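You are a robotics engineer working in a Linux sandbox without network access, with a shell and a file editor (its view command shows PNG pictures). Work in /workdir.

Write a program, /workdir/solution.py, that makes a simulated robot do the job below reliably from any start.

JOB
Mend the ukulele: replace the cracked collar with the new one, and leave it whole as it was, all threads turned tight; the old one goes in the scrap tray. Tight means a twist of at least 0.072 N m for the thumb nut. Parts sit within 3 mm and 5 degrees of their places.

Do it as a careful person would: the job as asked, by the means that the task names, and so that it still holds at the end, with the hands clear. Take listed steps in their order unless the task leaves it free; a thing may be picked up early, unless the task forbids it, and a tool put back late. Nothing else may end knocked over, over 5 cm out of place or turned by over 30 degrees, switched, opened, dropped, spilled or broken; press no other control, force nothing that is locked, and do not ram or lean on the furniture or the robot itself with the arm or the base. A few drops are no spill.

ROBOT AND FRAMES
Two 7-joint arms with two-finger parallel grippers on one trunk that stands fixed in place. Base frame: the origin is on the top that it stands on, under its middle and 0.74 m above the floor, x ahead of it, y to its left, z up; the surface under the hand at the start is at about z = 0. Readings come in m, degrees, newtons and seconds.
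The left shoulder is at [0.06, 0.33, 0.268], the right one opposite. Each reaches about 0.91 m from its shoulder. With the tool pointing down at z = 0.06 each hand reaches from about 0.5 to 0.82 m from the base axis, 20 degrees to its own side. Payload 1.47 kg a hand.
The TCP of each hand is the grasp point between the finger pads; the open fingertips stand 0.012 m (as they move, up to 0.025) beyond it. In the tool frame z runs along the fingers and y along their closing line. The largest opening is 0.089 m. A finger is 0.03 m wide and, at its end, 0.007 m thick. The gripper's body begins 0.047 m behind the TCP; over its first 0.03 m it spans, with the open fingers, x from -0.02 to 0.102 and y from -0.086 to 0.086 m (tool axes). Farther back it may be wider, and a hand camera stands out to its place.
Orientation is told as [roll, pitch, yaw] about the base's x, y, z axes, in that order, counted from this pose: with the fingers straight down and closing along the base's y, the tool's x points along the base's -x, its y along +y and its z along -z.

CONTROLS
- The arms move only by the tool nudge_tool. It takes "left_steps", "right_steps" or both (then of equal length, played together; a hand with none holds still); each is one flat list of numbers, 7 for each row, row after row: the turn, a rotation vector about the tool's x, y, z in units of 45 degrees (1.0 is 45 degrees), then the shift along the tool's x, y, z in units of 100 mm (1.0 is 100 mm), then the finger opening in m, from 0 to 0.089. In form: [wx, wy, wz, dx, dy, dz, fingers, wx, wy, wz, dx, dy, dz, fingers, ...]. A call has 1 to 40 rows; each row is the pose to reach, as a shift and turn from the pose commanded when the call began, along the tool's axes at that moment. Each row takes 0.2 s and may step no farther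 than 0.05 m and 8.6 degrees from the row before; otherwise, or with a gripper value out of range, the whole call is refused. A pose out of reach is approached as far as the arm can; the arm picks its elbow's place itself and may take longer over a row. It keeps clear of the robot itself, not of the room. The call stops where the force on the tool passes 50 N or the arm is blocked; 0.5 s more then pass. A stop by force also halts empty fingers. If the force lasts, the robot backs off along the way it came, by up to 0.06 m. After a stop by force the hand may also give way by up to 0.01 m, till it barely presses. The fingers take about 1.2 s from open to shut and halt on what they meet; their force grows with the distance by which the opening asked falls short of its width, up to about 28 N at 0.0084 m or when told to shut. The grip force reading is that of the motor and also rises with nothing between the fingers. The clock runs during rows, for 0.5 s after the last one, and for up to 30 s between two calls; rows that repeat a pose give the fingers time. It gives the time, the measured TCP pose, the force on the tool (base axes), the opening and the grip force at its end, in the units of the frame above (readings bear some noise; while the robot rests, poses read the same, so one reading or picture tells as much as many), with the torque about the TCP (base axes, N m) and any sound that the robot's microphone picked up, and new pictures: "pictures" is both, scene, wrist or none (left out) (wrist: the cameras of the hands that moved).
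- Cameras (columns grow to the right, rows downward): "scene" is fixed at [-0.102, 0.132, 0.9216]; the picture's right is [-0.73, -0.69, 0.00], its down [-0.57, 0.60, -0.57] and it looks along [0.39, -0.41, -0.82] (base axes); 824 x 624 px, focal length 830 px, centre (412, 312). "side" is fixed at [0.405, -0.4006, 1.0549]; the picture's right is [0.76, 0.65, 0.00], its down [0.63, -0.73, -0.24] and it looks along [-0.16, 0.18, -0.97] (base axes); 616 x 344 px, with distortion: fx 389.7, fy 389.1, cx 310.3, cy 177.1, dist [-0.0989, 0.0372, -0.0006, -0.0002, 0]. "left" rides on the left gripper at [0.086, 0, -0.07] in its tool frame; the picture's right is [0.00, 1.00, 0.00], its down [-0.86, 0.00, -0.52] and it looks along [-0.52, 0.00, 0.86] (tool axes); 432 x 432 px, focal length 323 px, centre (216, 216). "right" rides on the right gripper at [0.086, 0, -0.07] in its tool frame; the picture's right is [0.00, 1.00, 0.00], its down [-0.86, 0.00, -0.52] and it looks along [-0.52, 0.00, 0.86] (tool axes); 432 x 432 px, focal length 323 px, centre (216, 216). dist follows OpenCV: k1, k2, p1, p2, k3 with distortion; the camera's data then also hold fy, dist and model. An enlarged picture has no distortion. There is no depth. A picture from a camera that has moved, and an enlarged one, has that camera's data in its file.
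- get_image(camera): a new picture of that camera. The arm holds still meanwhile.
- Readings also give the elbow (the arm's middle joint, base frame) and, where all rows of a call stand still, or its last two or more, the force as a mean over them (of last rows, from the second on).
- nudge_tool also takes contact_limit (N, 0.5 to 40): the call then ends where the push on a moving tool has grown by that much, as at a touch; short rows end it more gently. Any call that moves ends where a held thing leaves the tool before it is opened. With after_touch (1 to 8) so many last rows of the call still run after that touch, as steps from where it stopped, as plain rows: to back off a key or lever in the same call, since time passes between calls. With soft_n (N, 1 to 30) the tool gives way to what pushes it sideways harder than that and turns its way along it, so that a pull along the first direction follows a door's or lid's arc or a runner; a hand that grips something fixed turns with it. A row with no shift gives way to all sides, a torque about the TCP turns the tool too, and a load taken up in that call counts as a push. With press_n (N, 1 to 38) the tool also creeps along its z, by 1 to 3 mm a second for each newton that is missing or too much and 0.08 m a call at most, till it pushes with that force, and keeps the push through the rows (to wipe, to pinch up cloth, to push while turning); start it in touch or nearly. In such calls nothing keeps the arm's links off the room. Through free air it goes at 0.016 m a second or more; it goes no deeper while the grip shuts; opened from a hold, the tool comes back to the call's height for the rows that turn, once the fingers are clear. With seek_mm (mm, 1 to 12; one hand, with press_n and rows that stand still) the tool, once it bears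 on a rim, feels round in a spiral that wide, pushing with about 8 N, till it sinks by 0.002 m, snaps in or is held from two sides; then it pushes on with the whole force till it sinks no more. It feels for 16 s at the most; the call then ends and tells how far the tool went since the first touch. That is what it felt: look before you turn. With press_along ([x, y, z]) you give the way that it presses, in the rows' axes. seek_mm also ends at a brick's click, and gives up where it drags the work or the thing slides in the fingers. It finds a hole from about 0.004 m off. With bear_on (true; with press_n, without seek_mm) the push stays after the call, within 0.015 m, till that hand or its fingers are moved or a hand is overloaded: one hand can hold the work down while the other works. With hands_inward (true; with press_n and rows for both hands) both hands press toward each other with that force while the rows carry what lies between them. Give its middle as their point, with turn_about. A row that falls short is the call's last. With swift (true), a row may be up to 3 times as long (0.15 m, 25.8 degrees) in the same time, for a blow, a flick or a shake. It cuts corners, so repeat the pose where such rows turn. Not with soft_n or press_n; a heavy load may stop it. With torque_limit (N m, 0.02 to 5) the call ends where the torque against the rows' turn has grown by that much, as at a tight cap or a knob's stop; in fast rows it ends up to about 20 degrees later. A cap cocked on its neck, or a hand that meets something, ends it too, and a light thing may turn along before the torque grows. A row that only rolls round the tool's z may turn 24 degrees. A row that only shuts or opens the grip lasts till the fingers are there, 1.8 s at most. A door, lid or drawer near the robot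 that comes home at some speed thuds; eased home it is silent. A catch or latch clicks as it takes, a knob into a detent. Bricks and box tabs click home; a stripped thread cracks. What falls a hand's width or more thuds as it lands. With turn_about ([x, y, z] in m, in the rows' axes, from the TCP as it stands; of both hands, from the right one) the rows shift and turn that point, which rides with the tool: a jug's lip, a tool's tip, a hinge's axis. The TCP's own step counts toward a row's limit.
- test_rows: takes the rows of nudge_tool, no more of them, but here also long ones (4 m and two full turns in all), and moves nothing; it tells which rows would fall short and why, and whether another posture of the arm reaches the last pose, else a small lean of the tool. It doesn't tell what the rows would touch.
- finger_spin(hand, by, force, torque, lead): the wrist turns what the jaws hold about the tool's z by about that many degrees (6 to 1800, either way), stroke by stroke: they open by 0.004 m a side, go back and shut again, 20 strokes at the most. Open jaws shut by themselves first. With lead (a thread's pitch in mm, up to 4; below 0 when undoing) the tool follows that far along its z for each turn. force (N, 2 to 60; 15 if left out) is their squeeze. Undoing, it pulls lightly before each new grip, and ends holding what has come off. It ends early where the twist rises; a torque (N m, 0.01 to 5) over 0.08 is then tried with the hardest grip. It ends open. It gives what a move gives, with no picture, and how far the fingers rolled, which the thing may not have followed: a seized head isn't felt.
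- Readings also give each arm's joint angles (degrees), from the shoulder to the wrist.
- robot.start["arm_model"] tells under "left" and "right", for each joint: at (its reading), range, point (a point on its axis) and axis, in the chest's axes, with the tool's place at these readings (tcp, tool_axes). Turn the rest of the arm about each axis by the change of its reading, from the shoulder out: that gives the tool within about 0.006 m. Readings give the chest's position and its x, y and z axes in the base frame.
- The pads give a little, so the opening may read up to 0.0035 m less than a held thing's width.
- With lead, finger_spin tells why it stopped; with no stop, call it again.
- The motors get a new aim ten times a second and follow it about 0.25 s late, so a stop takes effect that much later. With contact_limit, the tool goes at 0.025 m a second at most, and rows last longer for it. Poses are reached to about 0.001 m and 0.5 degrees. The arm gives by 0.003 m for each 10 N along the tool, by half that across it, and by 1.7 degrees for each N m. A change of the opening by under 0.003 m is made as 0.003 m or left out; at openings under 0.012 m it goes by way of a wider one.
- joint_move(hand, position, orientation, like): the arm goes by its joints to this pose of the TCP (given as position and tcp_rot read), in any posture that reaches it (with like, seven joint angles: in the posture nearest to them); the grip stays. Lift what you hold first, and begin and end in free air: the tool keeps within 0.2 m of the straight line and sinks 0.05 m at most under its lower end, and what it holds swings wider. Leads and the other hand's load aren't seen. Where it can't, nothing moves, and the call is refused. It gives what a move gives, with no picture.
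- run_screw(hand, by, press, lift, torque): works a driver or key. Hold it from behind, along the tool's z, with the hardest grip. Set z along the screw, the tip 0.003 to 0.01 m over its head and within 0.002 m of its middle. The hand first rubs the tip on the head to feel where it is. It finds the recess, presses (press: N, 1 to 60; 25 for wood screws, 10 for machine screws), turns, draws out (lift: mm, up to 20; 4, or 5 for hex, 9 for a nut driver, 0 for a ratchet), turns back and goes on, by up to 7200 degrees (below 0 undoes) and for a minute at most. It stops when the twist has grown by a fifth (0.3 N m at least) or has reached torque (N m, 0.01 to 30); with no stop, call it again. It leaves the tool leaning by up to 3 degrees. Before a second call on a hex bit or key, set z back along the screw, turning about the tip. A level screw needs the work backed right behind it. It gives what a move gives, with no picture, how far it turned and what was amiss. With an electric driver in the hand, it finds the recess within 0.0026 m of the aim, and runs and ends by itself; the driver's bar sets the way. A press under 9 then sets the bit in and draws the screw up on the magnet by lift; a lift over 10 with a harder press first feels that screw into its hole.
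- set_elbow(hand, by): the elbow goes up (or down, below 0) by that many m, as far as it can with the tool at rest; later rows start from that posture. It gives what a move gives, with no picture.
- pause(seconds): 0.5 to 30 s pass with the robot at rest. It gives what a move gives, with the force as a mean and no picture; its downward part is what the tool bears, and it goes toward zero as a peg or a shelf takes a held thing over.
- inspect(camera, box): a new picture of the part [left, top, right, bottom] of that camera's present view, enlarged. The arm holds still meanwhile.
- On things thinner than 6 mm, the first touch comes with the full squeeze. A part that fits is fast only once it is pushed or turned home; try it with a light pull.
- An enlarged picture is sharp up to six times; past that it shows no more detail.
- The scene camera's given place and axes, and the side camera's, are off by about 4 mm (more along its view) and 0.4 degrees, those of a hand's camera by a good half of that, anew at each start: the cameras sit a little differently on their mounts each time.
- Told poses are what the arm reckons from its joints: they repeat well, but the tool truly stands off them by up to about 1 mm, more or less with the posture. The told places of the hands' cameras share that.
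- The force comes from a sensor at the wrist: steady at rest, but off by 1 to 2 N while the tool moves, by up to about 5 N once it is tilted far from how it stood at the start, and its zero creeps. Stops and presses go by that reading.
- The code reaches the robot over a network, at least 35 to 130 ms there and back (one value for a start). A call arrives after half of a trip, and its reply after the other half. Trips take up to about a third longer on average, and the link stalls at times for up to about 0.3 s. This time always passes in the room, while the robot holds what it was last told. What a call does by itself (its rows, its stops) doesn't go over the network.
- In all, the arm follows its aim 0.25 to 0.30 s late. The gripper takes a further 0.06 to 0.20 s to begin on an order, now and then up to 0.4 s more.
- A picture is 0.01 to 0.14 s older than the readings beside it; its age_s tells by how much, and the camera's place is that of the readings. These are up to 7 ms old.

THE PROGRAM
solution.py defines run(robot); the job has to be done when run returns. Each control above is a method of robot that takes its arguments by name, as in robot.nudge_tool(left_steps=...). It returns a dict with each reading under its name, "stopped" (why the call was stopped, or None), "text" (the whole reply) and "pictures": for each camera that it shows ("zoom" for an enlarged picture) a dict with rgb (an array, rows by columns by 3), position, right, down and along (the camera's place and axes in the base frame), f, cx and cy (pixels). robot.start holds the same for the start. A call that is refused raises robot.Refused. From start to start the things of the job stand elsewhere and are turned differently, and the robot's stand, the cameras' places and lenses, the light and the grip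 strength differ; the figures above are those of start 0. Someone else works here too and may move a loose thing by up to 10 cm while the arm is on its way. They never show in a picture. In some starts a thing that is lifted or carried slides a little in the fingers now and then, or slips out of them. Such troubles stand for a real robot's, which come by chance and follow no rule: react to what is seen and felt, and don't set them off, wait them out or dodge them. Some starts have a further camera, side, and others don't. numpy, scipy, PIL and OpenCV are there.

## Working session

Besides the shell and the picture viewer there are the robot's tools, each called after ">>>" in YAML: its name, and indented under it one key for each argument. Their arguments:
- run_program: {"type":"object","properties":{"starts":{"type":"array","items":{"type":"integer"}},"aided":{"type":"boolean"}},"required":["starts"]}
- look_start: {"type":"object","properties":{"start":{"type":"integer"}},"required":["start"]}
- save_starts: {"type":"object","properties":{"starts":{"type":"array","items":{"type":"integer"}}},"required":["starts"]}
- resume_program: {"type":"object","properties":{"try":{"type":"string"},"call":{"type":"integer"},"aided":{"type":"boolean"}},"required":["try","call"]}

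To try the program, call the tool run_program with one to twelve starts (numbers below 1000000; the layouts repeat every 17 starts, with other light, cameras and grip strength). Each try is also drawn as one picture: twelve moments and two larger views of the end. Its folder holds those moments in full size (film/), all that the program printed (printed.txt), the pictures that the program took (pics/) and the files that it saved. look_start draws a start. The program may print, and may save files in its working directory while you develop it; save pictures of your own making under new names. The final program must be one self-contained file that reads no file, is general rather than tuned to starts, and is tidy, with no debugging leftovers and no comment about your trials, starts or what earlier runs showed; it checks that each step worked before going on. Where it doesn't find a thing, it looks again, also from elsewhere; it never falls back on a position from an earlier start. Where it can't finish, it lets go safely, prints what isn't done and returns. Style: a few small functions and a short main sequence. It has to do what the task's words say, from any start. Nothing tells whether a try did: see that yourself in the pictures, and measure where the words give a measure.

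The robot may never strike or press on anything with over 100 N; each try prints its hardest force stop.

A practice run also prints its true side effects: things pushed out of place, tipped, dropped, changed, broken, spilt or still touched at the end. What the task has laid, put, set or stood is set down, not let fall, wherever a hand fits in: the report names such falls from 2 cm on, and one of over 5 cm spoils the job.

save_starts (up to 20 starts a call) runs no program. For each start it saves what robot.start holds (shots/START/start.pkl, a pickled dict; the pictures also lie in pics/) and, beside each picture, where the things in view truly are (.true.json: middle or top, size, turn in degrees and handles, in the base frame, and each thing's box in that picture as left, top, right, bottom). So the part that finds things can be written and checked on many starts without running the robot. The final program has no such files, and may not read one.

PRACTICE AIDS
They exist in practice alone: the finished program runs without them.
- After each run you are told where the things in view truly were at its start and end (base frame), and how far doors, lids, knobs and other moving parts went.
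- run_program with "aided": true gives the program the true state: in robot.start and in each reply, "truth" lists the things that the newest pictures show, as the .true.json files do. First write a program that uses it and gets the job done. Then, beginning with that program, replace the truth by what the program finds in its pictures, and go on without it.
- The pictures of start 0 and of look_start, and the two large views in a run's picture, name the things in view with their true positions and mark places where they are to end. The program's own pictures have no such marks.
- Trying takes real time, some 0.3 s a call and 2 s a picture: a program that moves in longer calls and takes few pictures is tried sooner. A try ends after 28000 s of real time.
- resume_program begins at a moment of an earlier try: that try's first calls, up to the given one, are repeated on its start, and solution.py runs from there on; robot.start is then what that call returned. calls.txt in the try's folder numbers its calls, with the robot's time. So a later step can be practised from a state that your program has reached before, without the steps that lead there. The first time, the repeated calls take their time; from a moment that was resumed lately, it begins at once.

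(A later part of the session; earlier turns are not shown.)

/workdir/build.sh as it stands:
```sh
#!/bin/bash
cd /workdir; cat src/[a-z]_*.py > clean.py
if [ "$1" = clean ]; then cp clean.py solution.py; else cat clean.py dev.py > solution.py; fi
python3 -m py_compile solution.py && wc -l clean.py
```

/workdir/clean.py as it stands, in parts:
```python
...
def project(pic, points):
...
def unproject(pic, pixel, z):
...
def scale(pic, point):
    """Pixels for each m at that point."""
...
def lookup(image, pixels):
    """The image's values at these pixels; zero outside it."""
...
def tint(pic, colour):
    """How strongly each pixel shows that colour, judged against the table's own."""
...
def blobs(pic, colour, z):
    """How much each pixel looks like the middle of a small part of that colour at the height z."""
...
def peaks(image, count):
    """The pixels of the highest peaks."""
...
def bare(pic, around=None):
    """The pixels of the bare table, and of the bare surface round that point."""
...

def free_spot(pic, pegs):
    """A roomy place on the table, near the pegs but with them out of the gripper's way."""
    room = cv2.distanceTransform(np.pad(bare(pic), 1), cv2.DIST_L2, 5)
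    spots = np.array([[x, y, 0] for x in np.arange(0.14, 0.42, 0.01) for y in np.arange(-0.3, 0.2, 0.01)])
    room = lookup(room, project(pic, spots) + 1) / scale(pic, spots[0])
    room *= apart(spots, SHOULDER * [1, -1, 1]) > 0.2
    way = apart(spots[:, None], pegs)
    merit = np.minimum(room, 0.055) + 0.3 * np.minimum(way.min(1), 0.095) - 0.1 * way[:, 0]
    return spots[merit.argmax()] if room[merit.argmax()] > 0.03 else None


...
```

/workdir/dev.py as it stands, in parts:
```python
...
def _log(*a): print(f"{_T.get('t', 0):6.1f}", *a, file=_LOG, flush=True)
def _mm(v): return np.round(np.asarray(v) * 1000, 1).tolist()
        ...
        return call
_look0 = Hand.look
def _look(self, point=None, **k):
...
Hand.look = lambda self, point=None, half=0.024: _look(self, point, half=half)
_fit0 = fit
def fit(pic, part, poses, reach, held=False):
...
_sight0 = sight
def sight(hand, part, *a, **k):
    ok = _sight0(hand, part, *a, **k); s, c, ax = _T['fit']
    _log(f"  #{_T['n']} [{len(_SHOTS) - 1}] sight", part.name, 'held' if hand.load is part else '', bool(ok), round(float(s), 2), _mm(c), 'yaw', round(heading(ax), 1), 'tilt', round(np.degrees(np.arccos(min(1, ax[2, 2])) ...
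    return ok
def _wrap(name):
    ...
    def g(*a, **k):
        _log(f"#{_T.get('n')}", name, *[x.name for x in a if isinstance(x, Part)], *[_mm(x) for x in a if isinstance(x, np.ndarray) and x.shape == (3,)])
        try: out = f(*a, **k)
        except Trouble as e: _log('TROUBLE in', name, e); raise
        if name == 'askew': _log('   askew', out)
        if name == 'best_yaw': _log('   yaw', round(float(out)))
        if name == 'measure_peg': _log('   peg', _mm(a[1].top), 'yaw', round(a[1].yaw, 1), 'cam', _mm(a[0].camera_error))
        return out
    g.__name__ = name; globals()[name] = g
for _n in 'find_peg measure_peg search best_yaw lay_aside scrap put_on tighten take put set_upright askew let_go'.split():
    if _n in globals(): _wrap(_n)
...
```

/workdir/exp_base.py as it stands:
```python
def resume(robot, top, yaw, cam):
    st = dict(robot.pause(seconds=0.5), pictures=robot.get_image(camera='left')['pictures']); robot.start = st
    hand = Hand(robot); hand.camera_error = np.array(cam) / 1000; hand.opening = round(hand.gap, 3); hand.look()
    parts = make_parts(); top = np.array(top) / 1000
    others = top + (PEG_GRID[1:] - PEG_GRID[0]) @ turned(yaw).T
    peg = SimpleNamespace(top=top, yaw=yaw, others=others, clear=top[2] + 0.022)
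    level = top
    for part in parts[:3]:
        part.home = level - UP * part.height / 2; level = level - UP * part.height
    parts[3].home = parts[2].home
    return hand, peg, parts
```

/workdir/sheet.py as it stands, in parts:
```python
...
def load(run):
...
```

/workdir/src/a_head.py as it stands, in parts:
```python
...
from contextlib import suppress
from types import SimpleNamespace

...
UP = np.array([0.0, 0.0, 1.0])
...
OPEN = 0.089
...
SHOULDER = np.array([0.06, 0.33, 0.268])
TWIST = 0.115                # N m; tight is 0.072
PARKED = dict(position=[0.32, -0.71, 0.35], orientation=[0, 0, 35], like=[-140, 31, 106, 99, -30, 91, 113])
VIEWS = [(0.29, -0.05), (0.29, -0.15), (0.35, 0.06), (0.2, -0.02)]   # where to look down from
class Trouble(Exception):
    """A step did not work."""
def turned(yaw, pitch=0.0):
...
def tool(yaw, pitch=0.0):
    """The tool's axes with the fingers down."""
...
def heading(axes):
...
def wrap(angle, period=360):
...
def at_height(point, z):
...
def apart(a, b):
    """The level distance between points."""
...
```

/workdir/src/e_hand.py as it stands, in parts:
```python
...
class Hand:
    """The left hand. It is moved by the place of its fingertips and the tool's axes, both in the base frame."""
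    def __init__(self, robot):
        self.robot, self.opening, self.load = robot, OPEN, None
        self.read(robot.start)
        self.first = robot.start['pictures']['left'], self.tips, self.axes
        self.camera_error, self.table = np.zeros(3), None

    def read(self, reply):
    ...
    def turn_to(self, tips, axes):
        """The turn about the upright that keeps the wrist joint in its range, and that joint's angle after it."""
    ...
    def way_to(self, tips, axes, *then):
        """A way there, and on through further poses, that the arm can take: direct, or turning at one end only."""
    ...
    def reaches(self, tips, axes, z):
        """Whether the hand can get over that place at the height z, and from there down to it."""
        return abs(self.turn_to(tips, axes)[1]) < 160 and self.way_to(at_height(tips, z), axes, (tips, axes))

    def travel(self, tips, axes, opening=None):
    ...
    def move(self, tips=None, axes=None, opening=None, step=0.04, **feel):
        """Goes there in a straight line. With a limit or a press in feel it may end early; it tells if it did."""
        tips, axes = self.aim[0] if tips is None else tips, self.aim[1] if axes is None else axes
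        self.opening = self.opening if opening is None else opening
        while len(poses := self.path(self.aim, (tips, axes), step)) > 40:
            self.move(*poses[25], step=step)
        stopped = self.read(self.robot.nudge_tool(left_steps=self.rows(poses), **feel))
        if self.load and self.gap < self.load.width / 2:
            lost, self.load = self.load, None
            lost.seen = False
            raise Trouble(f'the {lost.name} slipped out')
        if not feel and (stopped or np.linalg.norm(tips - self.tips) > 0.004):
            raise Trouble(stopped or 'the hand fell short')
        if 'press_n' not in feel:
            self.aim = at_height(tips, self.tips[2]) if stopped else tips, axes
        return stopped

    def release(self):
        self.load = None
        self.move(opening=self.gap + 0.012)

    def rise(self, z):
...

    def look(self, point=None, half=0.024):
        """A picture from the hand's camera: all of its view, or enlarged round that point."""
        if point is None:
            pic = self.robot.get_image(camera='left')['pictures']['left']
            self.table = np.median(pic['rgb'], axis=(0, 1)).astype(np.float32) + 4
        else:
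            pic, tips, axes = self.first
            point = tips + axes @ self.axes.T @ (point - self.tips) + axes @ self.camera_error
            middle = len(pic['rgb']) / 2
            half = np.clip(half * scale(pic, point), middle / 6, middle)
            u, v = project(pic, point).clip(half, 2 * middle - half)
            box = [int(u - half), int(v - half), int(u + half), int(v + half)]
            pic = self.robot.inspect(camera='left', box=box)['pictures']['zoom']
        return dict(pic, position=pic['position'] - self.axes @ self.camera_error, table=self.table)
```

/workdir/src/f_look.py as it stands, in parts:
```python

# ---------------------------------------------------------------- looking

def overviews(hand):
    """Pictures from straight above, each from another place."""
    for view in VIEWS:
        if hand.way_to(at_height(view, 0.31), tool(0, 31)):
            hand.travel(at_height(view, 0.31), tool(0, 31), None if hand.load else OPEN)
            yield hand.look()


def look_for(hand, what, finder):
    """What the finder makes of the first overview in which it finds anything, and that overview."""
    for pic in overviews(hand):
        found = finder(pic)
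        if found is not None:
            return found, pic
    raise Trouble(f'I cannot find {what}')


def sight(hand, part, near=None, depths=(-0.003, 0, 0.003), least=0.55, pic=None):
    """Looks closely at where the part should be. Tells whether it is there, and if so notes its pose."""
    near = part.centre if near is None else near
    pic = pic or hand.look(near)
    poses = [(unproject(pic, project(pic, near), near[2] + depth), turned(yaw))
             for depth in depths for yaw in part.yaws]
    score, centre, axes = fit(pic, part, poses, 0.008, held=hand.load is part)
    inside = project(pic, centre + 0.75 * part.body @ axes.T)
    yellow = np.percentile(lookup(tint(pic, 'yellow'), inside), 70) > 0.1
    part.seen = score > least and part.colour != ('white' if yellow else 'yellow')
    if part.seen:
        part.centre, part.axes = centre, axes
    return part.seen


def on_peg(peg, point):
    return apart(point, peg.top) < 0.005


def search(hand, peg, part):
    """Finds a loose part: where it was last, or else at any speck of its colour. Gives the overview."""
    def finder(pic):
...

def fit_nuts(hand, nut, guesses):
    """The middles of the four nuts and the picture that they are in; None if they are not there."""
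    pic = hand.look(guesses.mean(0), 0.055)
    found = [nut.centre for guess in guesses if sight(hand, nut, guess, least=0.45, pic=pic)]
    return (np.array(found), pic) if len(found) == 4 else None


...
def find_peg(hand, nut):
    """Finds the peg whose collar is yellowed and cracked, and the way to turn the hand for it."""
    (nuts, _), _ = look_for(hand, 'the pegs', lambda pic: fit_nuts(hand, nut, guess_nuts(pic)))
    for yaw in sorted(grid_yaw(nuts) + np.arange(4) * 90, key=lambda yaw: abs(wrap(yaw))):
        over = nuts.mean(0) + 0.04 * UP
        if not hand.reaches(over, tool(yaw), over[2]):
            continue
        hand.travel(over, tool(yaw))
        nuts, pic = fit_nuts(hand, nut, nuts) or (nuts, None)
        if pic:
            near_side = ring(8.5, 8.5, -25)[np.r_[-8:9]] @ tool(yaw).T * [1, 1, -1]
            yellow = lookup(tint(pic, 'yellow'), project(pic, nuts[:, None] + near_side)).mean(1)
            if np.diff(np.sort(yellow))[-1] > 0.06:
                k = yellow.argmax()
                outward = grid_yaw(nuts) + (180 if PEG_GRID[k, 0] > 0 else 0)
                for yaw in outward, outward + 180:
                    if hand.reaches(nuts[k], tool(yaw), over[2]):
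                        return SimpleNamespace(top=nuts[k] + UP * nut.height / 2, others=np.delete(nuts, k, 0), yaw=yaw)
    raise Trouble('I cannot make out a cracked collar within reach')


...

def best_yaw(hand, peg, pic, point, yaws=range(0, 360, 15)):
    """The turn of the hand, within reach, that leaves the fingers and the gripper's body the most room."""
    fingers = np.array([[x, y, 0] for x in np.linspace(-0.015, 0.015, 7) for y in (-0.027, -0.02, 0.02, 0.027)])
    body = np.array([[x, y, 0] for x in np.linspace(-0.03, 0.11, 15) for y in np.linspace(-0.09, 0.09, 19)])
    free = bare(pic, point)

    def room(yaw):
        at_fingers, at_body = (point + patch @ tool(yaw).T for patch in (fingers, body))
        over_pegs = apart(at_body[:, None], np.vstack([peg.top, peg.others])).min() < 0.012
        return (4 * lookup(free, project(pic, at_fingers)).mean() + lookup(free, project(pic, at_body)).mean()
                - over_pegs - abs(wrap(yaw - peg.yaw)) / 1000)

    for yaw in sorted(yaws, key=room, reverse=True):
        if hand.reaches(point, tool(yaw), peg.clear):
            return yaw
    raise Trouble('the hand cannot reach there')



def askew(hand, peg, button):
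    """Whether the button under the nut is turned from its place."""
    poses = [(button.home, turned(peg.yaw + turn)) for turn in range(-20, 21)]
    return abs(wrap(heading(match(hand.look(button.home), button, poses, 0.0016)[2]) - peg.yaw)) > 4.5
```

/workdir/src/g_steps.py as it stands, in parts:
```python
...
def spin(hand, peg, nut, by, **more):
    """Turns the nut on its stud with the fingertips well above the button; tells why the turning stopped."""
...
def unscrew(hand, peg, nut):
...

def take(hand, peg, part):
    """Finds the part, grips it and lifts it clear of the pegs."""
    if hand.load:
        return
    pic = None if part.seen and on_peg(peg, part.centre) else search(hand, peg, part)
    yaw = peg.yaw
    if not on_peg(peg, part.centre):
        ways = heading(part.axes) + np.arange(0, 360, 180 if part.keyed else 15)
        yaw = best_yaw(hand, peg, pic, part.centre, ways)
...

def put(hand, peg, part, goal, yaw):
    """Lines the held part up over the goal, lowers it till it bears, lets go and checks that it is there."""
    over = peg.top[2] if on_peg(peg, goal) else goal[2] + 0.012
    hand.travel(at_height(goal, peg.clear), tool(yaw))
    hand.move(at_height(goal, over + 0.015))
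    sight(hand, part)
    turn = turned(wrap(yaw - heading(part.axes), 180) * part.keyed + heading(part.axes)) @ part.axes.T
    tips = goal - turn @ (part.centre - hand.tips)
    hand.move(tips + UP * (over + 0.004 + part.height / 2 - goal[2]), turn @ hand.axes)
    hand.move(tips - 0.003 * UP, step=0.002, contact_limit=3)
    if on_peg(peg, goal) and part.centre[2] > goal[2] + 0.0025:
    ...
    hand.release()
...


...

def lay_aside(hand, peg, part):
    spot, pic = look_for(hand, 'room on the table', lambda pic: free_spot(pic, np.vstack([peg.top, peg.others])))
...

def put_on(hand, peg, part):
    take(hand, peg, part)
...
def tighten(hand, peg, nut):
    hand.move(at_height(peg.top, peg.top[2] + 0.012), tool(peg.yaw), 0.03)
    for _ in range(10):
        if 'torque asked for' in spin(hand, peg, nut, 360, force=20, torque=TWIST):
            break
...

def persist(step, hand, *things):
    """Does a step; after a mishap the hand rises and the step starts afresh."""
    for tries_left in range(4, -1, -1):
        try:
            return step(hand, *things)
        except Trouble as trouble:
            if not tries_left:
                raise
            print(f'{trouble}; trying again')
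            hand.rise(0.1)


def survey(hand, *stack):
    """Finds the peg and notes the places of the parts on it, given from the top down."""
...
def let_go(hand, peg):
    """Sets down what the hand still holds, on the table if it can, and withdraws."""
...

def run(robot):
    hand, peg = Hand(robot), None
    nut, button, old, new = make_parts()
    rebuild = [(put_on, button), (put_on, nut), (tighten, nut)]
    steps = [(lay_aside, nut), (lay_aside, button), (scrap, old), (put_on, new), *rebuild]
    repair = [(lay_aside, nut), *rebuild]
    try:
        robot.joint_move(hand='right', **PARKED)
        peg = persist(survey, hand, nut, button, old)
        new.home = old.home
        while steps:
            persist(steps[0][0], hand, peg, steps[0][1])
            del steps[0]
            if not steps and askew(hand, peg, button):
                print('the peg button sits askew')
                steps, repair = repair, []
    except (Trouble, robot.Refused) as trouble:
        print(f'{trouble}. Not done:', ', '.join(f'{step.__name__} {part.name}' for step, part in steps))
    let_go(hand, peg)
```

```bash
cd /workdir; cp -r src src_v1; cat > src/b_parts.py <<'EOF'

# ---------------------------------------------------------------- the parts' shapes

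def ring(a, b, z, corners=32, power=2.0, phase=0.0):
    """A level loop with the half axes a and b at the height z, all given in mm."""
    angle = (np.arange(corners) + phase) * 2 * np.pi / corners
    c, s = np.cos(angle), np.sin(angle)
    r = (abs(c) ** power + abs(s) ** power) ** (-1 / power)
    return np.column_stack([a * r * c, b * r * s, np.full(corners, z)]) / 1000


def lathe(corners, *profile):
    return [ring(r, r, z, corners) for r, z in profile]


class Part:
    """A part's shape about its middle, bore along z, the ways it can rest, and the pose in which it was last seen."""

    def __init__(self, name, colour, rings, bore, keyed=False, threaded=False):
        self.name, self.colour, self.rings, self.bore = name, colour, rings, bore
        self.keyed, self.threaded, self.reversible = keyed, threaded, keyed or threaded
        self.body = np.vstack(rings)
        _, self.width, self.height = np.ptp(self.body, axis=0)
        self.upright = [turned(yaw) for yaw in range(0, 180 if keyed else 360 // len(rings[0]), 10)]
        self.toppled = [[turned(yaw, 90) @ turned(roll) for yaw in range(0, 180 if self.reversible else 360, 12)]
                        for roll in ((0, 90) if keyed else (15,))] + [[turned(0, 180)]] * (not self.reversible)
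        self.centre, self.axes, self.seen, self.home = None, np.eye(3), False, None

    def span(self, direction):
        return np.ptp(self.body @ self.axes.T @ direction)

    def stands(self):
        return self.axes[2, 2] > 0.7

    def grip_yaws(self):
        """The turns of the hand that suit the part as it rests. On its side, its top is to face the camera."""
        x, y, z = self.axes[:, 2]
        if abs(z) < 0.7:
            return np.degrees(np.arctan2(-y, -x)) + np.arange(0, 360, 180 if self.reversible else 360)
        return heading(self.axes) + np.arange(0, 360, 180 if self.keyed else 15)


def make_parts():
    nut = lathe(12, (6.15, 4.5), (6.82, 3.4), (6.82, -3.75), (6.2, -4.5)), ring(2.33, 2.33, 0)
    button = [ring(11.5, 6.15, z, power=3.5) for z in (8.5, -8.5)], ring(4.95, 3.46, 0, 4, phase=0.5)
    collar = lathe(36, (7.32, 5), (8.9, 2.86), (8.9, -4.3), (8.39, -5)), ring(3.67, 3.67, 0)
    return (Part('thumb nut', 'yellow', *nut, threaded=True), Part('peg button', 'black', *button, keyed=True),
            Part('cracked collar', 'yellow', *collar), Part('new collar', 'white', *collar))

EOF
python3 - <<'EOF'
p='src/d_find.py'; s=open(p).read()
s=s[:s.index("def free_spot")]+'''def free_spots(pic, pegs):
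    """Roomy places on the table. The first is near the pegs, but with them out of the gripper's way."""
    room = cv2.distanceTransform(np.pad(bare(pic), 1), cv2.DIST_L2, 5)
    spots = grid(np.arange(0.14, 0.42, 0.01), np.arange(-0.3, 0.2, 0.01), [0])
    room = lookup(room, project(pic, spots) + 1) / scale(pic, spots[0])
    room *= apart(spots, SHOULDER * [1, -1, 1]) > 0.2
    way = apart(spots[:, None], pegs)
    order = np.argsort(0.1 * way[:, 0] - np.minimum(room, 0.065) - 0.3 * np.minimum(way.min(1), 0.095))
    return spots[order[room[order] > 0.035]] if room.max() > 0.035 else None

'''
open(p,'w').write(s)

p='src/a_head.py'; s=open(p).read()
s=s.replace("from types import","from itertools import product\nfrom types import")
s=s.rstrip()+'''


def grid(xs, ys, zs):
    return np.array(list(product(xs, ys, zs)))

'''
s=s.replace("PARKED =","TIPPED = 68                  # the hand tips a toppled part this far; it settles by itself from there\nPARKED =")
open(p,'w').write(s)

p='src/e_hand.py'; s=open(p).read()
s=s.replace("self.camera_error, self.table = np.zeros(3), None","self.camera_error, self.overview, self.blocked = np.zeros(3), None, []")
s=s.replace("""        return abs(self.turn_to(tips, axes)[1]) < 160 and self.way_to(at_height(tips, z), axes, (tips, axes))
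""","""        over = at_height(tips, z), tool(heading(axes))
        return abs(self.turn_to(*over)[1]) < 160 and self.way_to(*over, (tips, axes))
""")
s=s.replace("""            lost, self.load = self.load, None
            lost.seen = False
            raise Trouble(f'the {lost.name} slipped out')
""","""            lost, self.load, self.opening = self.load, None, 0.035
            lost.seen = False
            self.move()
            raise Trouble(f'the {lost.name} slipped out')
""")
s=s.replace("""    def release(self):""","""    def sink(self, tips, axes):
        \"\"\"Lowers the open fingers gently; a pose that they cannot get down to is not tried again.\"\"\"
        if self.move(tips, axes, step=0.005, contact_limit=5) and self.tips[2] > tips[2] + 0.002:
            self.blocked.append((tips, axes))
            raise Trouble('something is in the way of the fingers')

    def release(self):""")
s=s[:s.index("    def look(")]+'''    def look_down(self):
        pic = self.robot.get_image(camera='left')['pictures']['left']
        self.overview = dict(pic, position=pic['position'] - self.axes @ self.camera_error,
                             table=np.median(pic['rgb'], axis=(0, 1)).astype(np.float32) + 4)
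        return self.overview

    def look_at(self, point, half=0.024):
        """An enlarged picture from the hand's camera that reaches this far round the point."""
        pic, tips, axes = self.first
        point = tips + axes @ self.axes.T @ (point - self.tips) + axes @ self.camera_error
        middle = len(pic['rgb']) / 2
        half = np.clip(half * scale(pic, point), middle / 6, middle)
        u, v = project(pic, point).clip(half, 2 * middle - half)
        box = [int(u - half), int(v - half), int(u + half), int(v + half)]
        pic = self.robot.inspect(camera='left', box=box)['pictures']['zoom']
        return dict(pic, position=pic['position'] - self.axes @ self.camera_error, table=self.overview['table'])

'''
open(p,'w').write(s)

p='src/f_look.py'; s=open(p).read()
s='''
# ---------------------------------------------------------------- looking

def look_for(hand, what, finder):
    """Looks straight down from one place after another till the finder makes something of the picture."""
    for view in VIEWS:
        if hand.way_to(at_height(view, 0.31), tool(0, 31)):
            hand.travel(at_height(view, 0.31), tool(0, 31), None if hand.load else OPEN)
            found = finder(hand.look_down())
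            if found is not None:
                return found
    raise Trouble(f'I cannot find {what}')


def sight(hand, part, near=None, depths=(-0.003, 0, 0.003), least=0.55, pic=None, loose=False):
    """Looks closely at where the part should be. Tells whether it is there, and if so notes its pose."""
    near = part.centre if near is None else near
    pic = pic or hand.look_at(near)
    places = [unproject(pic, project(pic, near), near[2] + depth) for depth in depths]
    score, centre, axes = fit(pic, part, list(product(places, part.upright)), 0.008, held=hand.load is part)
    for rests in part.toppled if loose and score < 0.85 else []:
        other = fit(pic, part, list(product(places, rests)), 0.008)
        if other[0] > score + 0.04:
            score, centre, axes = other
    inside = project(pic, centre + 0.75 * part.body @ axes.T)
    yellow = np.percentile(lookup(tint(pic, 'yellow'), inside), 70) > 0.1
    part.seen = score > least and yellow == (part.colour == 'yellow')
    if part.seen:
        part.centre, part.axes = centre, axes
    return part.seen


def on_peg(peg, point):
    return apart(point, peg.top) < 0.005


def search(hand, peg, part):
    """Finds a loose part: where it was last, or else at any speck of its colour."""
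    def finder(pic):
        places = [unproject(pic, pixel, part.height / 2) for pixel in peaks(blobs(pic, part.colour, 0), 14)]
        if part.centre is not None:
            places.sort(key=lambda place: apart(place, part.centre))
        for place in [part.centre] * bool(part.seen) + places:
            depths = part.height / 2 - place[2] + np.array([0, 0.02, 0.042, 0.07])
            if sight(hand, part, place, depths, loose=True) and apart(peg.all[1:], part.centre).min() > 0.012:
                return part.centre
        part.seen = False

    look_for(hand, f'the {part.name}', finder)


'''+s[s.index("def fit_nuts"):s.index("def best_yaw")]+'''def roomiest(hand, peg, poses):
    """Of these poses, the one within reach that leaves the fingers and the gripper's body the most room."""
    fingers = grid(np.linspace(-0.017, 0.017, 7), (-0.027, -0.02, 0.02, 0.027), [0])
    body = grid(np.linspace(-0.03, 0.11, 15), np.linspace(-0.09, 0.09, 19), (-0.07, -0.15, -0.23, -0.31))
    free = bare(hand.overview, poses[0][0])

    def room(pose):
        tips, axes = pose
        at_fingers, at_body = (tips + patch @ axes.T * [1, 1, 0] for patch in (fingers, body))
        shares = [lookup(free, project(hand.overview, points)).mean() for points in (at_fingers, at_body)]
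        over_pegs = apart(at_body[:, None], peg.all).min() < 0.012
        blocked = sum(apart(tips, t) < 0.006 and abs(axes[:, 1] @ a[:, 1]) > 0.9 for t, a in hand.blocked)
        return (4 * shares[0] + shares[1] - over_pegs - 5 * blocked
                - abs(wrap(heading(axes) - peg.yaw)) / 1000 - min(30 * apart(tips, poses[0][0]), 0.3))

    for pose in sorted(poses, key=room, reverse=True)[:40]:
        if hand.reaches(*pose, peg.clear):
            return pose
    raise Trouble('the hand cannot reach there')


'''+s[s.index("def askew"):]
s=s.replace("hand.look(","hand.look_at(").replace("(nuts, _), _ = look_for","nuts, _ = look_for")
s=s.replace("others=np.delete(nuts, k, 0)","all=np.roll(nuts, -k, 0)")
open(p,'w').write(s)

p='src/g_steps.py'; s=open(p).read()
s=s[:s.index("def take(")]+'''def pick(hand, peg, part):
    """Finds the part, grips it as it rests and lifts it clear of the pegs."""
    if not (part.seen and on_peg(peg, part.centre)):
        search(hand, peg, part)
    loose, tips, axes = not on_peg(peg, part.centre), part.centre, tool(peg.yaw)
    if loose:
        tips, axes = roomiest(hand, peg, [(part.centre + shift * tool(yaw)[:, 0], tool(yaw))
                                          for shift in (0, -0.01, 0.01) for yaw in part.grip_yaws()])
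    beside = tips - part.centre
    hand.travel(at_height(tips, peg.clear), axes, part.span(axes[:, 1]) + 0.018)
    for close in False, True:
        if close:
            hand.sink(part.centre + beside + 0.018 * UP, axes)
        if not sight(hand, part, loose=loose):
            raise Trouble(f'the {part.name} is no longer there')
        axes = tool(min(part.grip_yaws(), key=lambda yaw: abs(wrap(yaw - heading(axes)))))
    if part.threaded and not loose:
        unscrew(hand, peg, part)
    else:
        hand.sink(at_height(part.centre + beside, max(part.centre[2] - part.span(UP) / 2, 0) + 0.0025), axes)
        hand.move(opening=0)
    if abs(hand.gap - part.span(axes[:, 1])) > 0.0035:
        hand.move(opening=0.035)
        raise Trouble(f'the fingers missed the {part.name}')
    hand.load = part
    hand.move(at_height(hand.aim[0], peg.clear), step=0.01)


def tip_up(hand, peg, part):
    """Tips the held part towards upright and sets it down so on the table."""
    spots = free_spots(hand.overview, peg.all)
    if spots is None:
        raise Trouble('there is no room on the table')
    tips, axes = roomiest(hand, peg, [(spot + 0.015 * UP, tool(yaw, TIPPED))
                                      for spot in spots[::7] for yaw in range(0, 360, 30)])
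    over = at_height(tips, peg.clear), tool(heading(axes))
    hand.travel(*over)
    hand.move(tips + 0.04 * UP, axes)
    hand.move(tips - 0.01 * UP, step=0.003, contact_limit=3)
    hand.release()
    hand.rise(0.055)
    hand.move(*over)


def take(hand, peg, part):
    """Gets the part into the hand, upright."""
    for _ in range(3):
        if not hand.load:
            pick(hand, peg, part)
        if part.stands():
            return
        tip_up(hand, peg, part)
    raise Trouble(f'the {part.name} does not stand up')


'''+s[s.index("def put("):s.index("def lay_aside")]+'''def set_down(hand, peg, part, spot):
    _, axes = roomiest(hand, peg, [(spot, tool(yaw)) for yaw in range(0, 360, 15)])
    take(hand, peg, part)
    put(hand, peg, part, spot + UP * part.height / 2, heading(axes))


def lay_aside(hand, peg, part):
    set_down(hand, peg, part, look_for(hand, 'room on the table', lambda pic: free_spots(pic, peg.all))[0])


def scrap(hand, peg, part):
    set_down(hand, peg, part, look_for(hand, 'the scrap tray', scrap_tray))


def scrapped(hand, part):
    tray = look_for(hand, 'the scrap tray', scrap_tray)
    return sight(hand, part, loose=True) and apart(tray, part.centre) < 0.022


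'''+s[s.index("def put_on"):s.index("def persist")]+'''def persist(step, hand, *things):
    """Does a step; after a mishap the hand rises and the step starts afresh."""
    for attempt in range(8):
        try:
            if attempt:
                hand.rise(0.1)
            return step(hand, *things)
        except Trouble as trouble:
            print(f'{step.__name__}: {trouble}')
    raise Trouble('I give up')


'''+s[s.index("def survey"):s.index("def run(")]+'''def run(robot):
    hand, peg = Hand(robot), None
    nut, button, old, new = make_parts()
    rebuild = [(put_on, button), (put_on, nut), (tighten, nut)]
    steps = [(lay_aside, nut), (lay_aside, button), (scrap, old), (put_on, new), *rebuild]
    try:
        robot.joint_move(hand='right', **PARKED)
        peg = persist(survey, hand, nut, button, old)
        new.home = old.home
        for _ in range(2):   # the second round mends what the checks find amiss
            while steps:
                persist(steps[0][0], hand, peg, steps[0][1])
                del steps[0]
            if askew(hand, peg, button):
                steps += [(lay_aside, nut), *rebuild]
            if not scrapped(hand, old):
                steps += [(scrap, old)]
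            if not steps:
                break
    except (Trouble, robot.Refused) as trouble:
        print(trouble)
    for step, part in steps:
        print(f'not done: {step.__name__}, {part.name}')
    let_go(hand, peg)
'''
s=s.replace("""    for _ in range(10):
        if 'torque asked for' in spin(hand, peg, nut, 360, force=20, torque=TWIST):""","""    for twist in [TWIST] * 8 + [0.8 * TWIST] * 2:   # a weak grip gets the lesser one, which is tight still
        if 'torque asked for' in spin(hand, peg, nut, 360, force=20, torque=twist):""")
open(p,'w').write(s)

p='src/f_look.py'; s=open(p).read()
s=s.replace('''    """Whether the button under the nut is turned from its place."""
''','''    """Whether the button under the nut is turned from its place."""
    hand.rise(peg.clear)
    hand.travel(at_height(peg.top, peg.clear), tool(peg.yaw))
''')
open(p,'w').write(s)

p='dev.py'; s=open(p).read()
a=s.index("_look0 = Hand.look"); b=s.index("_fit0 = fit")
s=s[:a]+'''def _wrap_look(name):
    f = getattr(Hand, name)
    def g(self, *a):
        pic = f(self, *a)
        _SHOTS.append(dict(n=_T['n'], pic=pic, point=a[0] if a else None, tips=self.tips, axes=self.axes, fits=[], truth=_T.get('truth')))
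        return pic
    setattr(Hand, name, g)
_wrap_look('look_at'); _wrap_look('look_down')
'''+s[b:]
s=s.replace("ok = _sight0(hand, part, *a, **k); s, c, ax = _T['fit']","n0 = len(_SHOTS[-1]['fits']) if k.get('pic') else 0; ok = _sight0(hand, part, *a, **k); fs = _SHOTS[-1]['fits'][n0:]; s, c, ax = max(fs, key=lambda f: f[2] + 0.04 * (f is fs[0]))[2:]")
s=s.replace("bool(ok), round(float(s), 2),","bool(ok), [round(float(f[2]), 2) for f in fs],").replace("np.arccos(min(1, ax[2, 2]))","np.arccos(np.clip(ax[2, 2], -1, 1))")
s=s.replace("if name == 'best_yaw': _log('   yaw', round(float(out)))","if name == 'roomiest': _log('   pose', _mm(out[0]), _mm(out[0] - a[2][0][0]), round(float(heading(out[1]))))")
s=s.replace("if name == 'askew': _log('   askew', out)","if name in ('askew', 'scrapped'): _log('  ', name, out)")
s=s.replace("best_yaw lay_aside","roomiest scrapped pick tip_up lay_aside").replace(" take put "," put ")
open(p,'w').write(s)
EOF
sed -i 's/others=others/all=np.vstack([top, others])/; s/hand.look()/hand.look_down()/' exp_base.py
./build.sh; python3 -m pyflakes clean.py 2>/dev/null; 
cat > ex21.py <<'EOF'

def _run0(robot):
    hand, peg, (nut, button, old, new) = resume(robot, [244.0, -120.8, 77.7], 0, [0.7, 1.8, 3.9])
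    global TIPPED
    # topple the button onto its narrow end / the nut and the collar onto their sides
    for part in nut, new, button:
        hand.rise(0.1)
        pick(hand, peg, part)
        TIPPED = 76
        tip_up(hand, peg, part)
        TIPPED = 68
        _log('TOPPLED', part.name)
        persist(lay_aside, hand, peg, part)
EOF
cat clean.py dev.py exp_base.py ex21.py > solution.py
```

```text
714 clean.py
```

>>> resume_program:
  try: "023_start9"
  call: 113
  aided: true

```text
start 9: the program ran to its end; ended at 364 s after 13 calls; force stops 0; side effects: none; picture: runs/026_start9/film.png
truly, at the start (base frame, m): collar middle [0.215, 0.111, 0.009], turned -70.0 degrees; peg button middle [0.244, -0.121, 0.06], turned -90.0 degrees; collar middle [0.286, -0.121, 0.047], turned -90.0 degrees; peg button middle [0.286, -0.121, 0.06], turned -90.0 degrees; collar middle [0.244, -0.07, 0.047], turned -90.0 degrees; peg button middle [0.244, -0.07, 0.06], turned -90.0 degrees; collar middle [0.286, -0.07, 0.047], turned -90.0 degrees; peg button middle [0.286, -0.07, 0.06], turned -90.0 degrees; thumb nut middle [0.244, -0.121, 0.073], turned -90.0 degrees; thumb nut middle [0.286, -0.121, 0.073], turned -90.0 degrees; thumb nut middle [0.244, -0.07, 0.073], turned -90.0 degrees; thumb nut middle [0.286, -0.07, 0.073], turned -90.0 degrees; cracked collar middle [0.244, -0.121, 0.047], turned -90.0 degrees; koa scrap top [0.372, 0.068, 0.004], turned -110.0 degrees; leaflet middle [0.557, -0.123, 0.133], turned -93.0 degrees; scrap tray middle [0.372, 0.068, 0.01], turned -110.0 degrees
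truly, at the end (base frame, m): collar middle [0.215, 0.111, 0.009], turned -70.0 degrees; peg button middle [0.39, -0.151, 0.009], turned 165.0 degrees; collar middle [0.286, -0.121, 0.047], turned -90.0 degrees; peg button middle [0.286, -0.121, 0.06], turned -90.0 degrees; collar middle [0.244, -0.07, 0.047], turned -90.0 degrees; peg button middle [0.244, -0.07, 0.06], turned -90.0 degrees; collar middle [0.286, -0.07, 0.047], turned -90.0 degrees; peg button middle [0.286, -0.07, 0.06], turned -90.0 degrees; thumb nut middle [0.148, -0.111, 0.005], turned -75.0 degrees; thumb nut middle [0.286, -0.121, 0.073], turned -90.0 degrees; thumb nut middle [0.244, -0.07, 0.073], turned -90.0 degrees; thumb nut middle [0.286, -0.07, 0.073], turned -90.0 degrees; cracked collar middle [0.373, 0.068, 0.009], turned 60.0 degrees; koa scrap top [0.372, 0.068, 0.004], turned -110.0 degrees; scrap tray middle [0.372, 0.068, 0.01], turned -110.0 degrees; blue tray middle [0.215, 0.111, 0.005], turned -70.0 degrees
Traceback (most recent call last):
  File "solution.py", line 771, in run
    try: _run0(_Proxy(robot))
         ~~~~~^^^^^^^^^^^^^^^
  File "solution.py", line 796, in _run0
    pick(hand, peg, part)
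    ~~~~^^^^^^^^^^^^^^^^^
  File "solution.py", line 760, in g
    try: out = f(*a, **k)
               ~^^^^^^^^^
  File "solution.py", line 554, in pick
    raise Trouble(f'the {part.name} is no longer there')
<run_path>.Trouble: the thumb nut is no longer there
```

```bash
cd /workdir; grep -v "test_rows\| J \[" runs/026_start9/log.txt | cut -c1-170
```

```text
 355.4 #4 pick thumb nut
 355.4 #4 search thumb nut
 356.8   #9 [2] sight thumb nut  True [0.79, 0.69] [353.6, 47.3, 88.1] yaw 11.6 tilt 0.0 
 356.8 #9 roomiest
 356.8    pose [353.6, 47.3, 88.1] [0.0, 0.0, 0.0] 162
 364.1   #13 [3] sight thumb nut  False [0.08, 0.17] [374.5, 42.0, 108.5] yaw 152.6 tilt 90.0 
 364.1 TROUBLE in pick the thumb nut is no longer there
 364.1 Traceback (most recent call last):
  File "solution.py", line 771, in run
    try: _run0(_Proxy(robot))
         ~~~~~^^^^^^^^^^^^^^^
  File "solution.py", line 796, in _run0
    pick(hand, peg, part)
    ~~~~^^^^^^^^^^^^^^^^^
  File "solution.py", line 760, in g
    try: out = f(*a, **k)
               ~^^^^^^^^^
  File "solution.py", line 554, in pick
    raise Trouble(f'the {part.name} is no longer there')
<run_path>.Trouble: the thumb nut is no longer there

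 364.1 END
```

```bash
cd /workdir; python3 - <<'EOF'
p='src/f_look.py'; s=open(p).read()
s=s.replace('''def search(hand, peg, part):''','''def confirm(hand, part):
    """Looks again from a little aside: a likeness of another size, at another height, then seems to move."""
    first, (tips, _) = part.centre, hand.aim
    hand.move(tips + [0, 0.04, 0])
    same = sight(hand, part, loose=True) and apart(first, part.centre) < 0.003
    hand.move(tips)
    return same


def search(hand, peg, part):''')
s=s.replace('''        if part.centre is not None:
            places.sort(key=lambda place: apart(place, part.centre))
''','''        if last is not None:
            places.sort(key=lambda place: apart(place, last))
''')
s=s.replace('''            if sight(hand, part, place, depths, loose=True) and apart(peg.all[1:], part.centre).min() > 0.012:
                return part.centre
        part.seen = False

''','''            if (sight(hand, part, place, depths, loose=True) and apart(peg.all[1:], part.centre).min() > 0.012
                    and confirm(hand, part)):
                return part.centre
        part.centre, part.seen = last, False

    last = part.centre
''')
open(p,'w').write(s)
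EOF
./build.sh; cat clean.py dev.py exp_base.py ex21.py > solution.py
```

```text
725 clean.py
```

>>> resume_program:
  try: "023_start9"
  call: 113
  aided: true

```text
start 9: the program ran to its end; ended at 519 s after 152 calls; force stops 0; side effects: koa collar0 is still touched; picture: runs/027_start9/film.png
truly, at the start (base frame, m): collar middle [0.215, 0.111, 0.009], turned -70.0 degrees; peg button middle [0.244, -0.121, 0.06], turned -90.0 degrees; collar middle [0.286, -0.121, 0.047], turned -90.0 degrees; peg button middle [0.286, -0.121, 0.06], turned -90.0 degrees; collar middle [0.244, -0.07, 0.047], turned -90.0 degrees; peg button middle [0.244, -0.07, 0.06], turned -90.0 degrees; collar middle [0.286, -0.07, 0.047], turned -90.0 degrees; peg button middle [0.286, -0.07, 0.06], turned -90.0 degrees; thumb nut middle [0.244, -0.121, 0.073], turned -90.0 degrees; thumb nut middle [0.286, -0.121, 0.073], turned -90.0 degrees; thumb nut middle [0.244, -0.07, 0.073], turned -90.0 degrees; thumb nut middle [0.286, -0.07, 0.073], turned -90.0 degrees; cracked collar middle [0.244, -0.121, 0.047], turned -90.0 degrees; koa scrap top [0.372, 0.068, 0.004], turned -110.0 degrees; leaflet middle [0.557, -0.123, 0.133], turned -93.0 degrees; scrap tray middle [0.372, 0.068, 0.01], turned -110.0 degrees
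truly, at the end (base frame, m): collar middle [0.154, -0.044, 0.073], turned 2.0 degrees; peg button middle [0.39, -0.151, 0.009], turned 165.0 degrees; collar middle [0.286, -0.121, 0.047], turned -90.0 degrees; peg button middle [0.286, -0.121, 0.06], turned -90.0 degrees; collar middle [0.244, -0.07, 0.047], turned -90.0 degrees; peg button middle [0.244, -0.07, 0.06], turned -90.0 degrees; collar middle [0.286, -0.07, 0.047], turned -90.0 degrees; peg button middle [0.286, -0.07, 0.06], turned -90.0 degrees; thumb nut middle [0.149, -0.109, 0.005], turned -174.0 degrees; thumb nut middle [0.286, -0.121, 0.073], turned -90.0 degrees; thumb nut middle [0.244, -0.07, 0.073], turned -90.0 degrees; thumb nut middle [0.286, -0.07, 0.073], turned -90.0 degrees; cracked collar middle [0.373, 0.068, 0.009], turned 60.0 degrees; koa scrap top [0.372, 0.068, 0.004], turned -110.0 degrees; blue tray middle [0.215, 0.111, 0.005], turned -70.0 degrees; scrap tray middle [0.372, 0.068, 0.01], turned -110.0 degrees
  try: _run0(_Proxy(robot))
         ~~~~~^^^^^^^^^^^^^^^
  File "solution.py", line 809, in _run0
    tip_up(hand, peg, part)
    ~~~~~~^^^^^^^^^^^^^^^^^
  File "solution.py", line 771, in g
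    try: out = f(*a, **k)
               ~^^^^^^^^^
  File "solution.py", line 588, in tip_up
    hand.move(tips + 0.04 * UP, axes)
    ~~~~~~~~~^^^^^^^^^^^^^^^^^^^^^^^^
  File "solution.py", line 354, in move
    raise Trouble(stopped or 'the hand fell short')
<run_path>.Trouble: stopped in row 10 (left hand): the arm was blocked (forearm on something outside); the commanded pose is now the measured one
```

```bash
cd /workdir; grep -v "test_rows\| J \[" runs/027_start9/log.txt | cut -c1-150
```

```text
 355.4 #4 pick thumb nut
 355.4 #4 search thumb nut
 356.8   #9 [2] sight thumb nut  True [0.79, 0.7] [353.5, 47.1, 88.7] yaw 12.3 tilt 0.0 
 359.7   #11 [3] sight thumb nut  True [0.8, 0.67] [352.9, 54.5, 89.9] yaw -0.3 tilt 0.0 
 362.1   #13 [4] sight thumb nut  False [0.89] [227.9, 75.4, 106.9] yaw 17.3 tilt 0.0 
 362.1   #14 [5] sight thumb nut  True [0.92] [144.5, -110.2, -7.0] yaw 13.8 tilt 0.0 
 365.1   #16 [6] sight thumb nut  True [0.93] [145.3, -110.6, -4.0] yaw -1.3 tilt 0.0 
 366.8 #17 roomiest
 366.8    pose [145.3, -110.6, -4.0] [0.0, 0.0, 0.0] 14
 369.4   #21 [7] sight thumb nut  True [0.89] [149.1, -110.2, 2.2] yaw 15.8 tilt 0.0 
 374.1 #22 nudge_tool {'contact_limit': 5}  [148.8, -109.6, 46.3] [0.3, 0.0, 15.8] gap 0.0312 F [-0.5, 0.3, -0.1] 
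 374.1   #23 [8] sight thumb nut  True [0.87] [148.9, -110.6, 3.8] yaw 2.4 tilt 0.0 
 376.4 #24 nudge_tool {'contact_limit': 5}  [148.0, -110.6, 28.5] [0.3, 0.0, 17.3] gap 0.0312 F [-0.6, 0.3, 0.3] 
 381.0 #26 tip_up thumb nut
 381.0 #26 roomiest
 381.0    pose [140.0, 80.0, 15.0] [-250.0, 130.0, 0.0] -90
 394.0 #31 nudge_tool {'contact_limit': 3}  [139.5, 55.6, 33.8] [-0.2, 76.0, -89.9] gap 0.0136 F [-0.8, -1.0, 0.9] stopped in row 12 (left hand): the 
 399.2 TOPPLED thumb nut
 399.2 #34 lay_aside thumb nut
 406.8 #38 roomiest
 406.8    pose [150.0, -110.0, 0.0] [0.0, 0.0, 0.0] 15
 406.8 #39 pick thumb nut
 406.8 #39 search thumb nut
 408.5   #44 [11] sight thumb nut  True [0.47, 0.82] [135.5, 83.6, -8.1] yaw 98.5 tilt 90.0 
 411.8   #46 [12] sight thumb nut  True [0.47, 0.89] [135.9, 81.3, -6.9] yaw 97.9 tilt 90.0 
 414.4 #47 roomiest
 414.4    pose [135.9, 81.3, -6.9] [0.0, 0.0, 0.0] 98
 418.2   #51 [13] sight thumb nut  True [0.47, 0.85] [139.1, 77.1, 2.1] yaw 98.9 tilt 90.0 
 423.9 #52 nudge_tool {'contact_limit': 5}  [138.7, 78.0, 46.2] [0.0, -0.2, 98.8] gap 0.0312 F [-0.3, 0.2, 0.1] 
 423.9   #53 [14] sight thumb nut  True [0.69, 0.86] [139.7, 76.8, 5.0] yaw 99.0 tilt 90.0 
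 426.5 #54 nudge_tool {'contact_limit': 5}  [139.7, 77.5, 28.5] [0.0, -0.2, 98.8] gap 0.0312 F [-0.3, 0.5, 0.2] 
 431.0 #56 tip_up thumb nut
 431.0 #56 roomiest
 431.0    pose [150.0, -80.0, 15.0] [0.0, 30.0, 0.0] 90
 439.7 #64 nudge_tool {'contact_limit': 3}  [149.5, -55.9, 29.1] [0.3, 67.8, 90.3] gap 0.0125 F [-0.9, -0.1, 0.3] stopped in row 14 (left hand): the a
 446.8 #67 pick thumb nut
 446.8 #67 search thumb nut
 454.1   #84 [16] sight thumb nut  False [0.39, 0.39] [148.3, -70.1, 13.1] yaw 12.5 tilt 0.0 
 454.1   #85 [17] sight thumb nut  True [0.93] [148.5, -70.0, -1.7] yaw 7.2 tilt 0.0 
 456.7   #87 [18] sight thumb nut  True [0.93] [148.3, -70.6, -1.5] yaw 12.4 tilt 0.0 
 458.5 #88 roomiest
 458.5    pose [148.3, -70.6, -1.5] [0.0, 0.0, 0.0] -18
 460.9   #92 [19] sight thumb nut  True [0.9] [149.9, -70.9, 3.7] yaw 17.3 tilt 0.0 
 465.3 #93 nudge_tool {'contact_limit': 5}  [149.3, -70.6, 47.6] [0.4, 0.2, -12.8] gap 0.0317 F [-0.5, 0.0, 0.1] 
 465.3   #94 [20] sight thumb nut  True [0.84, 0.67] [149.7, -71.4, 4.1] yaw 1.3 tilt 0.0 
 468.2 #95 nudge_tool {'contact_limit': 5}  [149.4, -71.2, 27.9] [0.4, 0.2, -13.8] gap 0.0317 F [-0.5, 0.3, 0.0] 
 472.8 #97 put thumb nut [150.0, -110.0, 4.5]
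 475.9   #101 [21] sight thumb nut held True [0.81] [150.8, -109.1, 33.3] yaw 17.4 tilt 0.3 [-0.7, -0.3, -1.6]
 480.9 #103 nudge_tool {'contact_limit': 3}  [148.8, -108.8, 28.0] [0.2, -0.2, 14.7] gap 0.0136 F [-0.4, 0.0, 0.7] stopped in row 13 (left hand): the 
 483.9   #106 [22] sight thumb nut  True [0.87] [149.5, -108.7, 4.2] yaw 0.6 tilt 0.0 
 486.8 #108 pick new collar
 486.8 #108 search new collar
 490.9   #122 [24] sight new collar  True [0.92] [216.2, 113.6, 7.7] yaw 2.6 tilt 0.0 
 492.9   #124 [25] sight new collar  True [0.92] [216.0, 113.3, 6.6] yaw -1.6 tilt 0.0 
 494.6 #125 roomiest
 494.6    pose [216.0, 113.3, 6.6] [0.0, 0.0, 0.0] 13
 499.4   #134 [26] sight new collar  True [0.92] [215.1, 111.2, 8.3] yaw -0.9 tilt 0.0 
 503.9 #135 nudge_tool {'contact_limit': 5}  [215.1, 112.4, 52.1] [0.2, 0.3, 13.8] gap 0.0355 F [-0.6, 0.2, 0.0] 
 503.9   #136 [27] sight new collar  True [0.91] [215.3, 110.5, 8.6] yaw -1.0 tilt 0.0 
 506.2 #137 nudge_tool {'contact_limit': 5}  [214.9, 111.4, 31.7] [0.2, 0.3, 13.8] gap 0.0355 F [-0.5, 0.1, 0.0] 
 510.7 #139 tip_up new collar
 510.7 #139 roomiest
 510.7    pose [150.0, -50.0, 15.0] [-250.0, 0.0, 0.0] 90
 519.1 #152 nudge_tool {}  [153.4, -23.3, 80.9] [-4.0, 71.8, 86.2] gap 0.0176 F [-0.9, -0.7, 0.3] stopped in row 10 (left hand): the arm was blocked (
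 519.1 TROUBLE in tip_up stopped in row 10 (left hand): the arm was blocked (forearm on something outside); the commanded pose is now the measured one
 519.1 Traceback (most recent call last):
  File "solution.py", line 782, in run
    try: _run0(_Proxy(robot))
         ~~~~~^^^^^^^^^^^^^^^
  File "solution.py", line 809, in _run0
    tip_up(hand, peg, part)
    ~~~~~~^^^^^^^^^^^^^^^^^
  File "solution.py", line 771, in g
    try: out = f(*a, **k)
               ~^^^^^^^^^
  File "solution.py", line 588, in tip_up
    hand.move(tips + 0.04 * UP, axes)
    ~~~~~~~~~^^^^^^^^^^^^^^^^^^^^^^^^
  File "solution.py", line 354, in move
    raise Trouble(stopped or 'the hand fell short')
<run_path>.Trouble: stopped in row 10 (left hand): the arm was blocked (forearm on something outside); the commanded pose is now the measured one

 519.1 END
```

```bash
cd /workdir; grep " J \[" runs/027_start9/log.txt | cut -c1-150 | tail -22; ls runs/027_start9/film; python3 -c "
import pickle
d=pickle.load(open('shots/9/start.pkl','rb'))
for j in d['arm_model']['left']['joints'] if 'joints' in d['arm_model']['left'] else d['arm_model']['left'].items(): print(j)
"
```

```text
 369.4   #20 J [109, 5, -30, 130, 3, 46, -89] [144.7, -110.3, 126.2] [0.2, -0.1, 13.8] 8
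 381.0   #26 J [112, 5, -34, 130, 4, 46, -87] [148.8, -110.1, 126.8] [0.3, 0.0, 17.3] 11
 388.4   #29 J [77, -34, -5, 165, -4, 49, 165] [139.6, 80.1, 126.3] [-0.1, 0.3, -90.2] 31
 391.0   #30 J [87, 46, -6, 101, -6, 109, 172] [139.2, 56.3, 62.4] [-0.2, 76.3, -90.0] 10
 399.2   #34 J [85, -35, -14, 165, -11, 50, 171] [139.2, 79.8, 125.3] [0.0, 0.1, -89.9] 10
 406.8   #37 J [169, -66, -72, 86, -33, 109, -86] [303.2, -49.7, 331.4] [0.2, 31.2, 0.3] 33
 418.2   #50 J [119, -49, -48, 164, -40, 61, 23] [135.5, 82.3, 125.5] [0.0, 0.0, 97.9] 14
 431.0   #56 J [119, -48, -49, 162, -40, 61, 23] [139.1, 77.3, 126.1] [0.0, -0.2, 98.8] 11
 436.3   #63 J [60, 48, 1, 162, -27, -94, -15] [149.6, -55.9, 65.0] [0.5, 67.9, 90.4] 10
 446.8   #67 J [82, 26, -7, 100, -176, -54, 164] [149.9, -80.0, 125.2] [0.2, -0.2, 90.1] 10
 450.5   #81 J [100, 13, -39, 87, -172, -84, 150] [200.3, -20.6, 336.2] [0.1, 0.0, 90.0] 7
 454.1   #82 J [25, 30, 44, 76, -172, -95, 67] [213.7, -20.8, 332.3] [0.2, 31.0, 0.4] 13
 460.9   #91 J [84, 24, -9, 103, -175, -54, 56] [148.6, -70.6, 126.1] [0.0, 0.2, -17.5] 7
 472.8   #97 J [100, 27, -31, 103, -164, -55, 49] [150.2, -71.3, 125.6] [0.4, 0.1, -13.8] 11
 490.9   #120 J [23, 31, 48, 75, -174, -95, 68] [215.3, -19.9, 332.5] [0.0, 31.2, -0.1] 7
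 499.4   #133 J [144, 12, -98, 137, -163, -46, 47] [216.2, 113.6, 125.3] [0.2, 0.4, 13.3] 8
 510.7   #139 J [141, 19, -98, 137, -155, -49, 38] [216.1, 111.2, 125.6] [0.2, 0.3, 13.8] 11
 514.9   #151 J [132, 54, -85, 114, -122, -73, 114] [150.4, -49.9, 125.2] [0.3, -0.3, 89.9] 10
 519.1   #152 J [115, -99, -134, 160, -174, 18, 40] [153.4, -23.3, 80.9] [-4.0, 71.8, 86.2] 10
00_353s.png
01_374s.png
02_374s.png
03_394s.png
04_418s.png
05_441s.png
06_441s.png
07_465s.png
08_491s.png
09_519s.png
10_519s.png
11_519s.png
('at', [24.05, 5.81, 14.14, 102.61, -1.49, 71.76, -141.46])
('range', [[-175.0, 175.0], [-116.0, 118.0], [-175.0, 175.0], [-3.0, 181.0], [-175.0, 175.0], [-95.0, 178.0], [-175.0, 175.0]])
('point', [[0.06, 0.33, 0.0], [0.06, 0.33, 0.0], [0.0871, 0.3179, 0.2915], [0.1281, 0.2856, 0.2864], [0.4026, 0.0692, 0.2528], [0.4026, 0.0692, 0.2528], [0.462, 0.0218, 0.1558]])
('axis', [[0.0, 0.0, -1.0], [0.4075, 0.9132, 0.0], [-0.0924, 0.0412, -0.9949], [0.6171, 0.7865, -0.0247], [-0.7424, 0.5923, 0.313], [0.6236, 0.7817, 0.0], [0.0, 0.0, 1.0]])
('slides', [False, False, False, False, False, False, False])
('tcp', [0.462, 0.0218, 0.006])
('tool_axes', [[-1.0, 0.0007, 0.0], [0.0007, 1.0, 0.0], [0.0, 0.0, -1.0]])
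```

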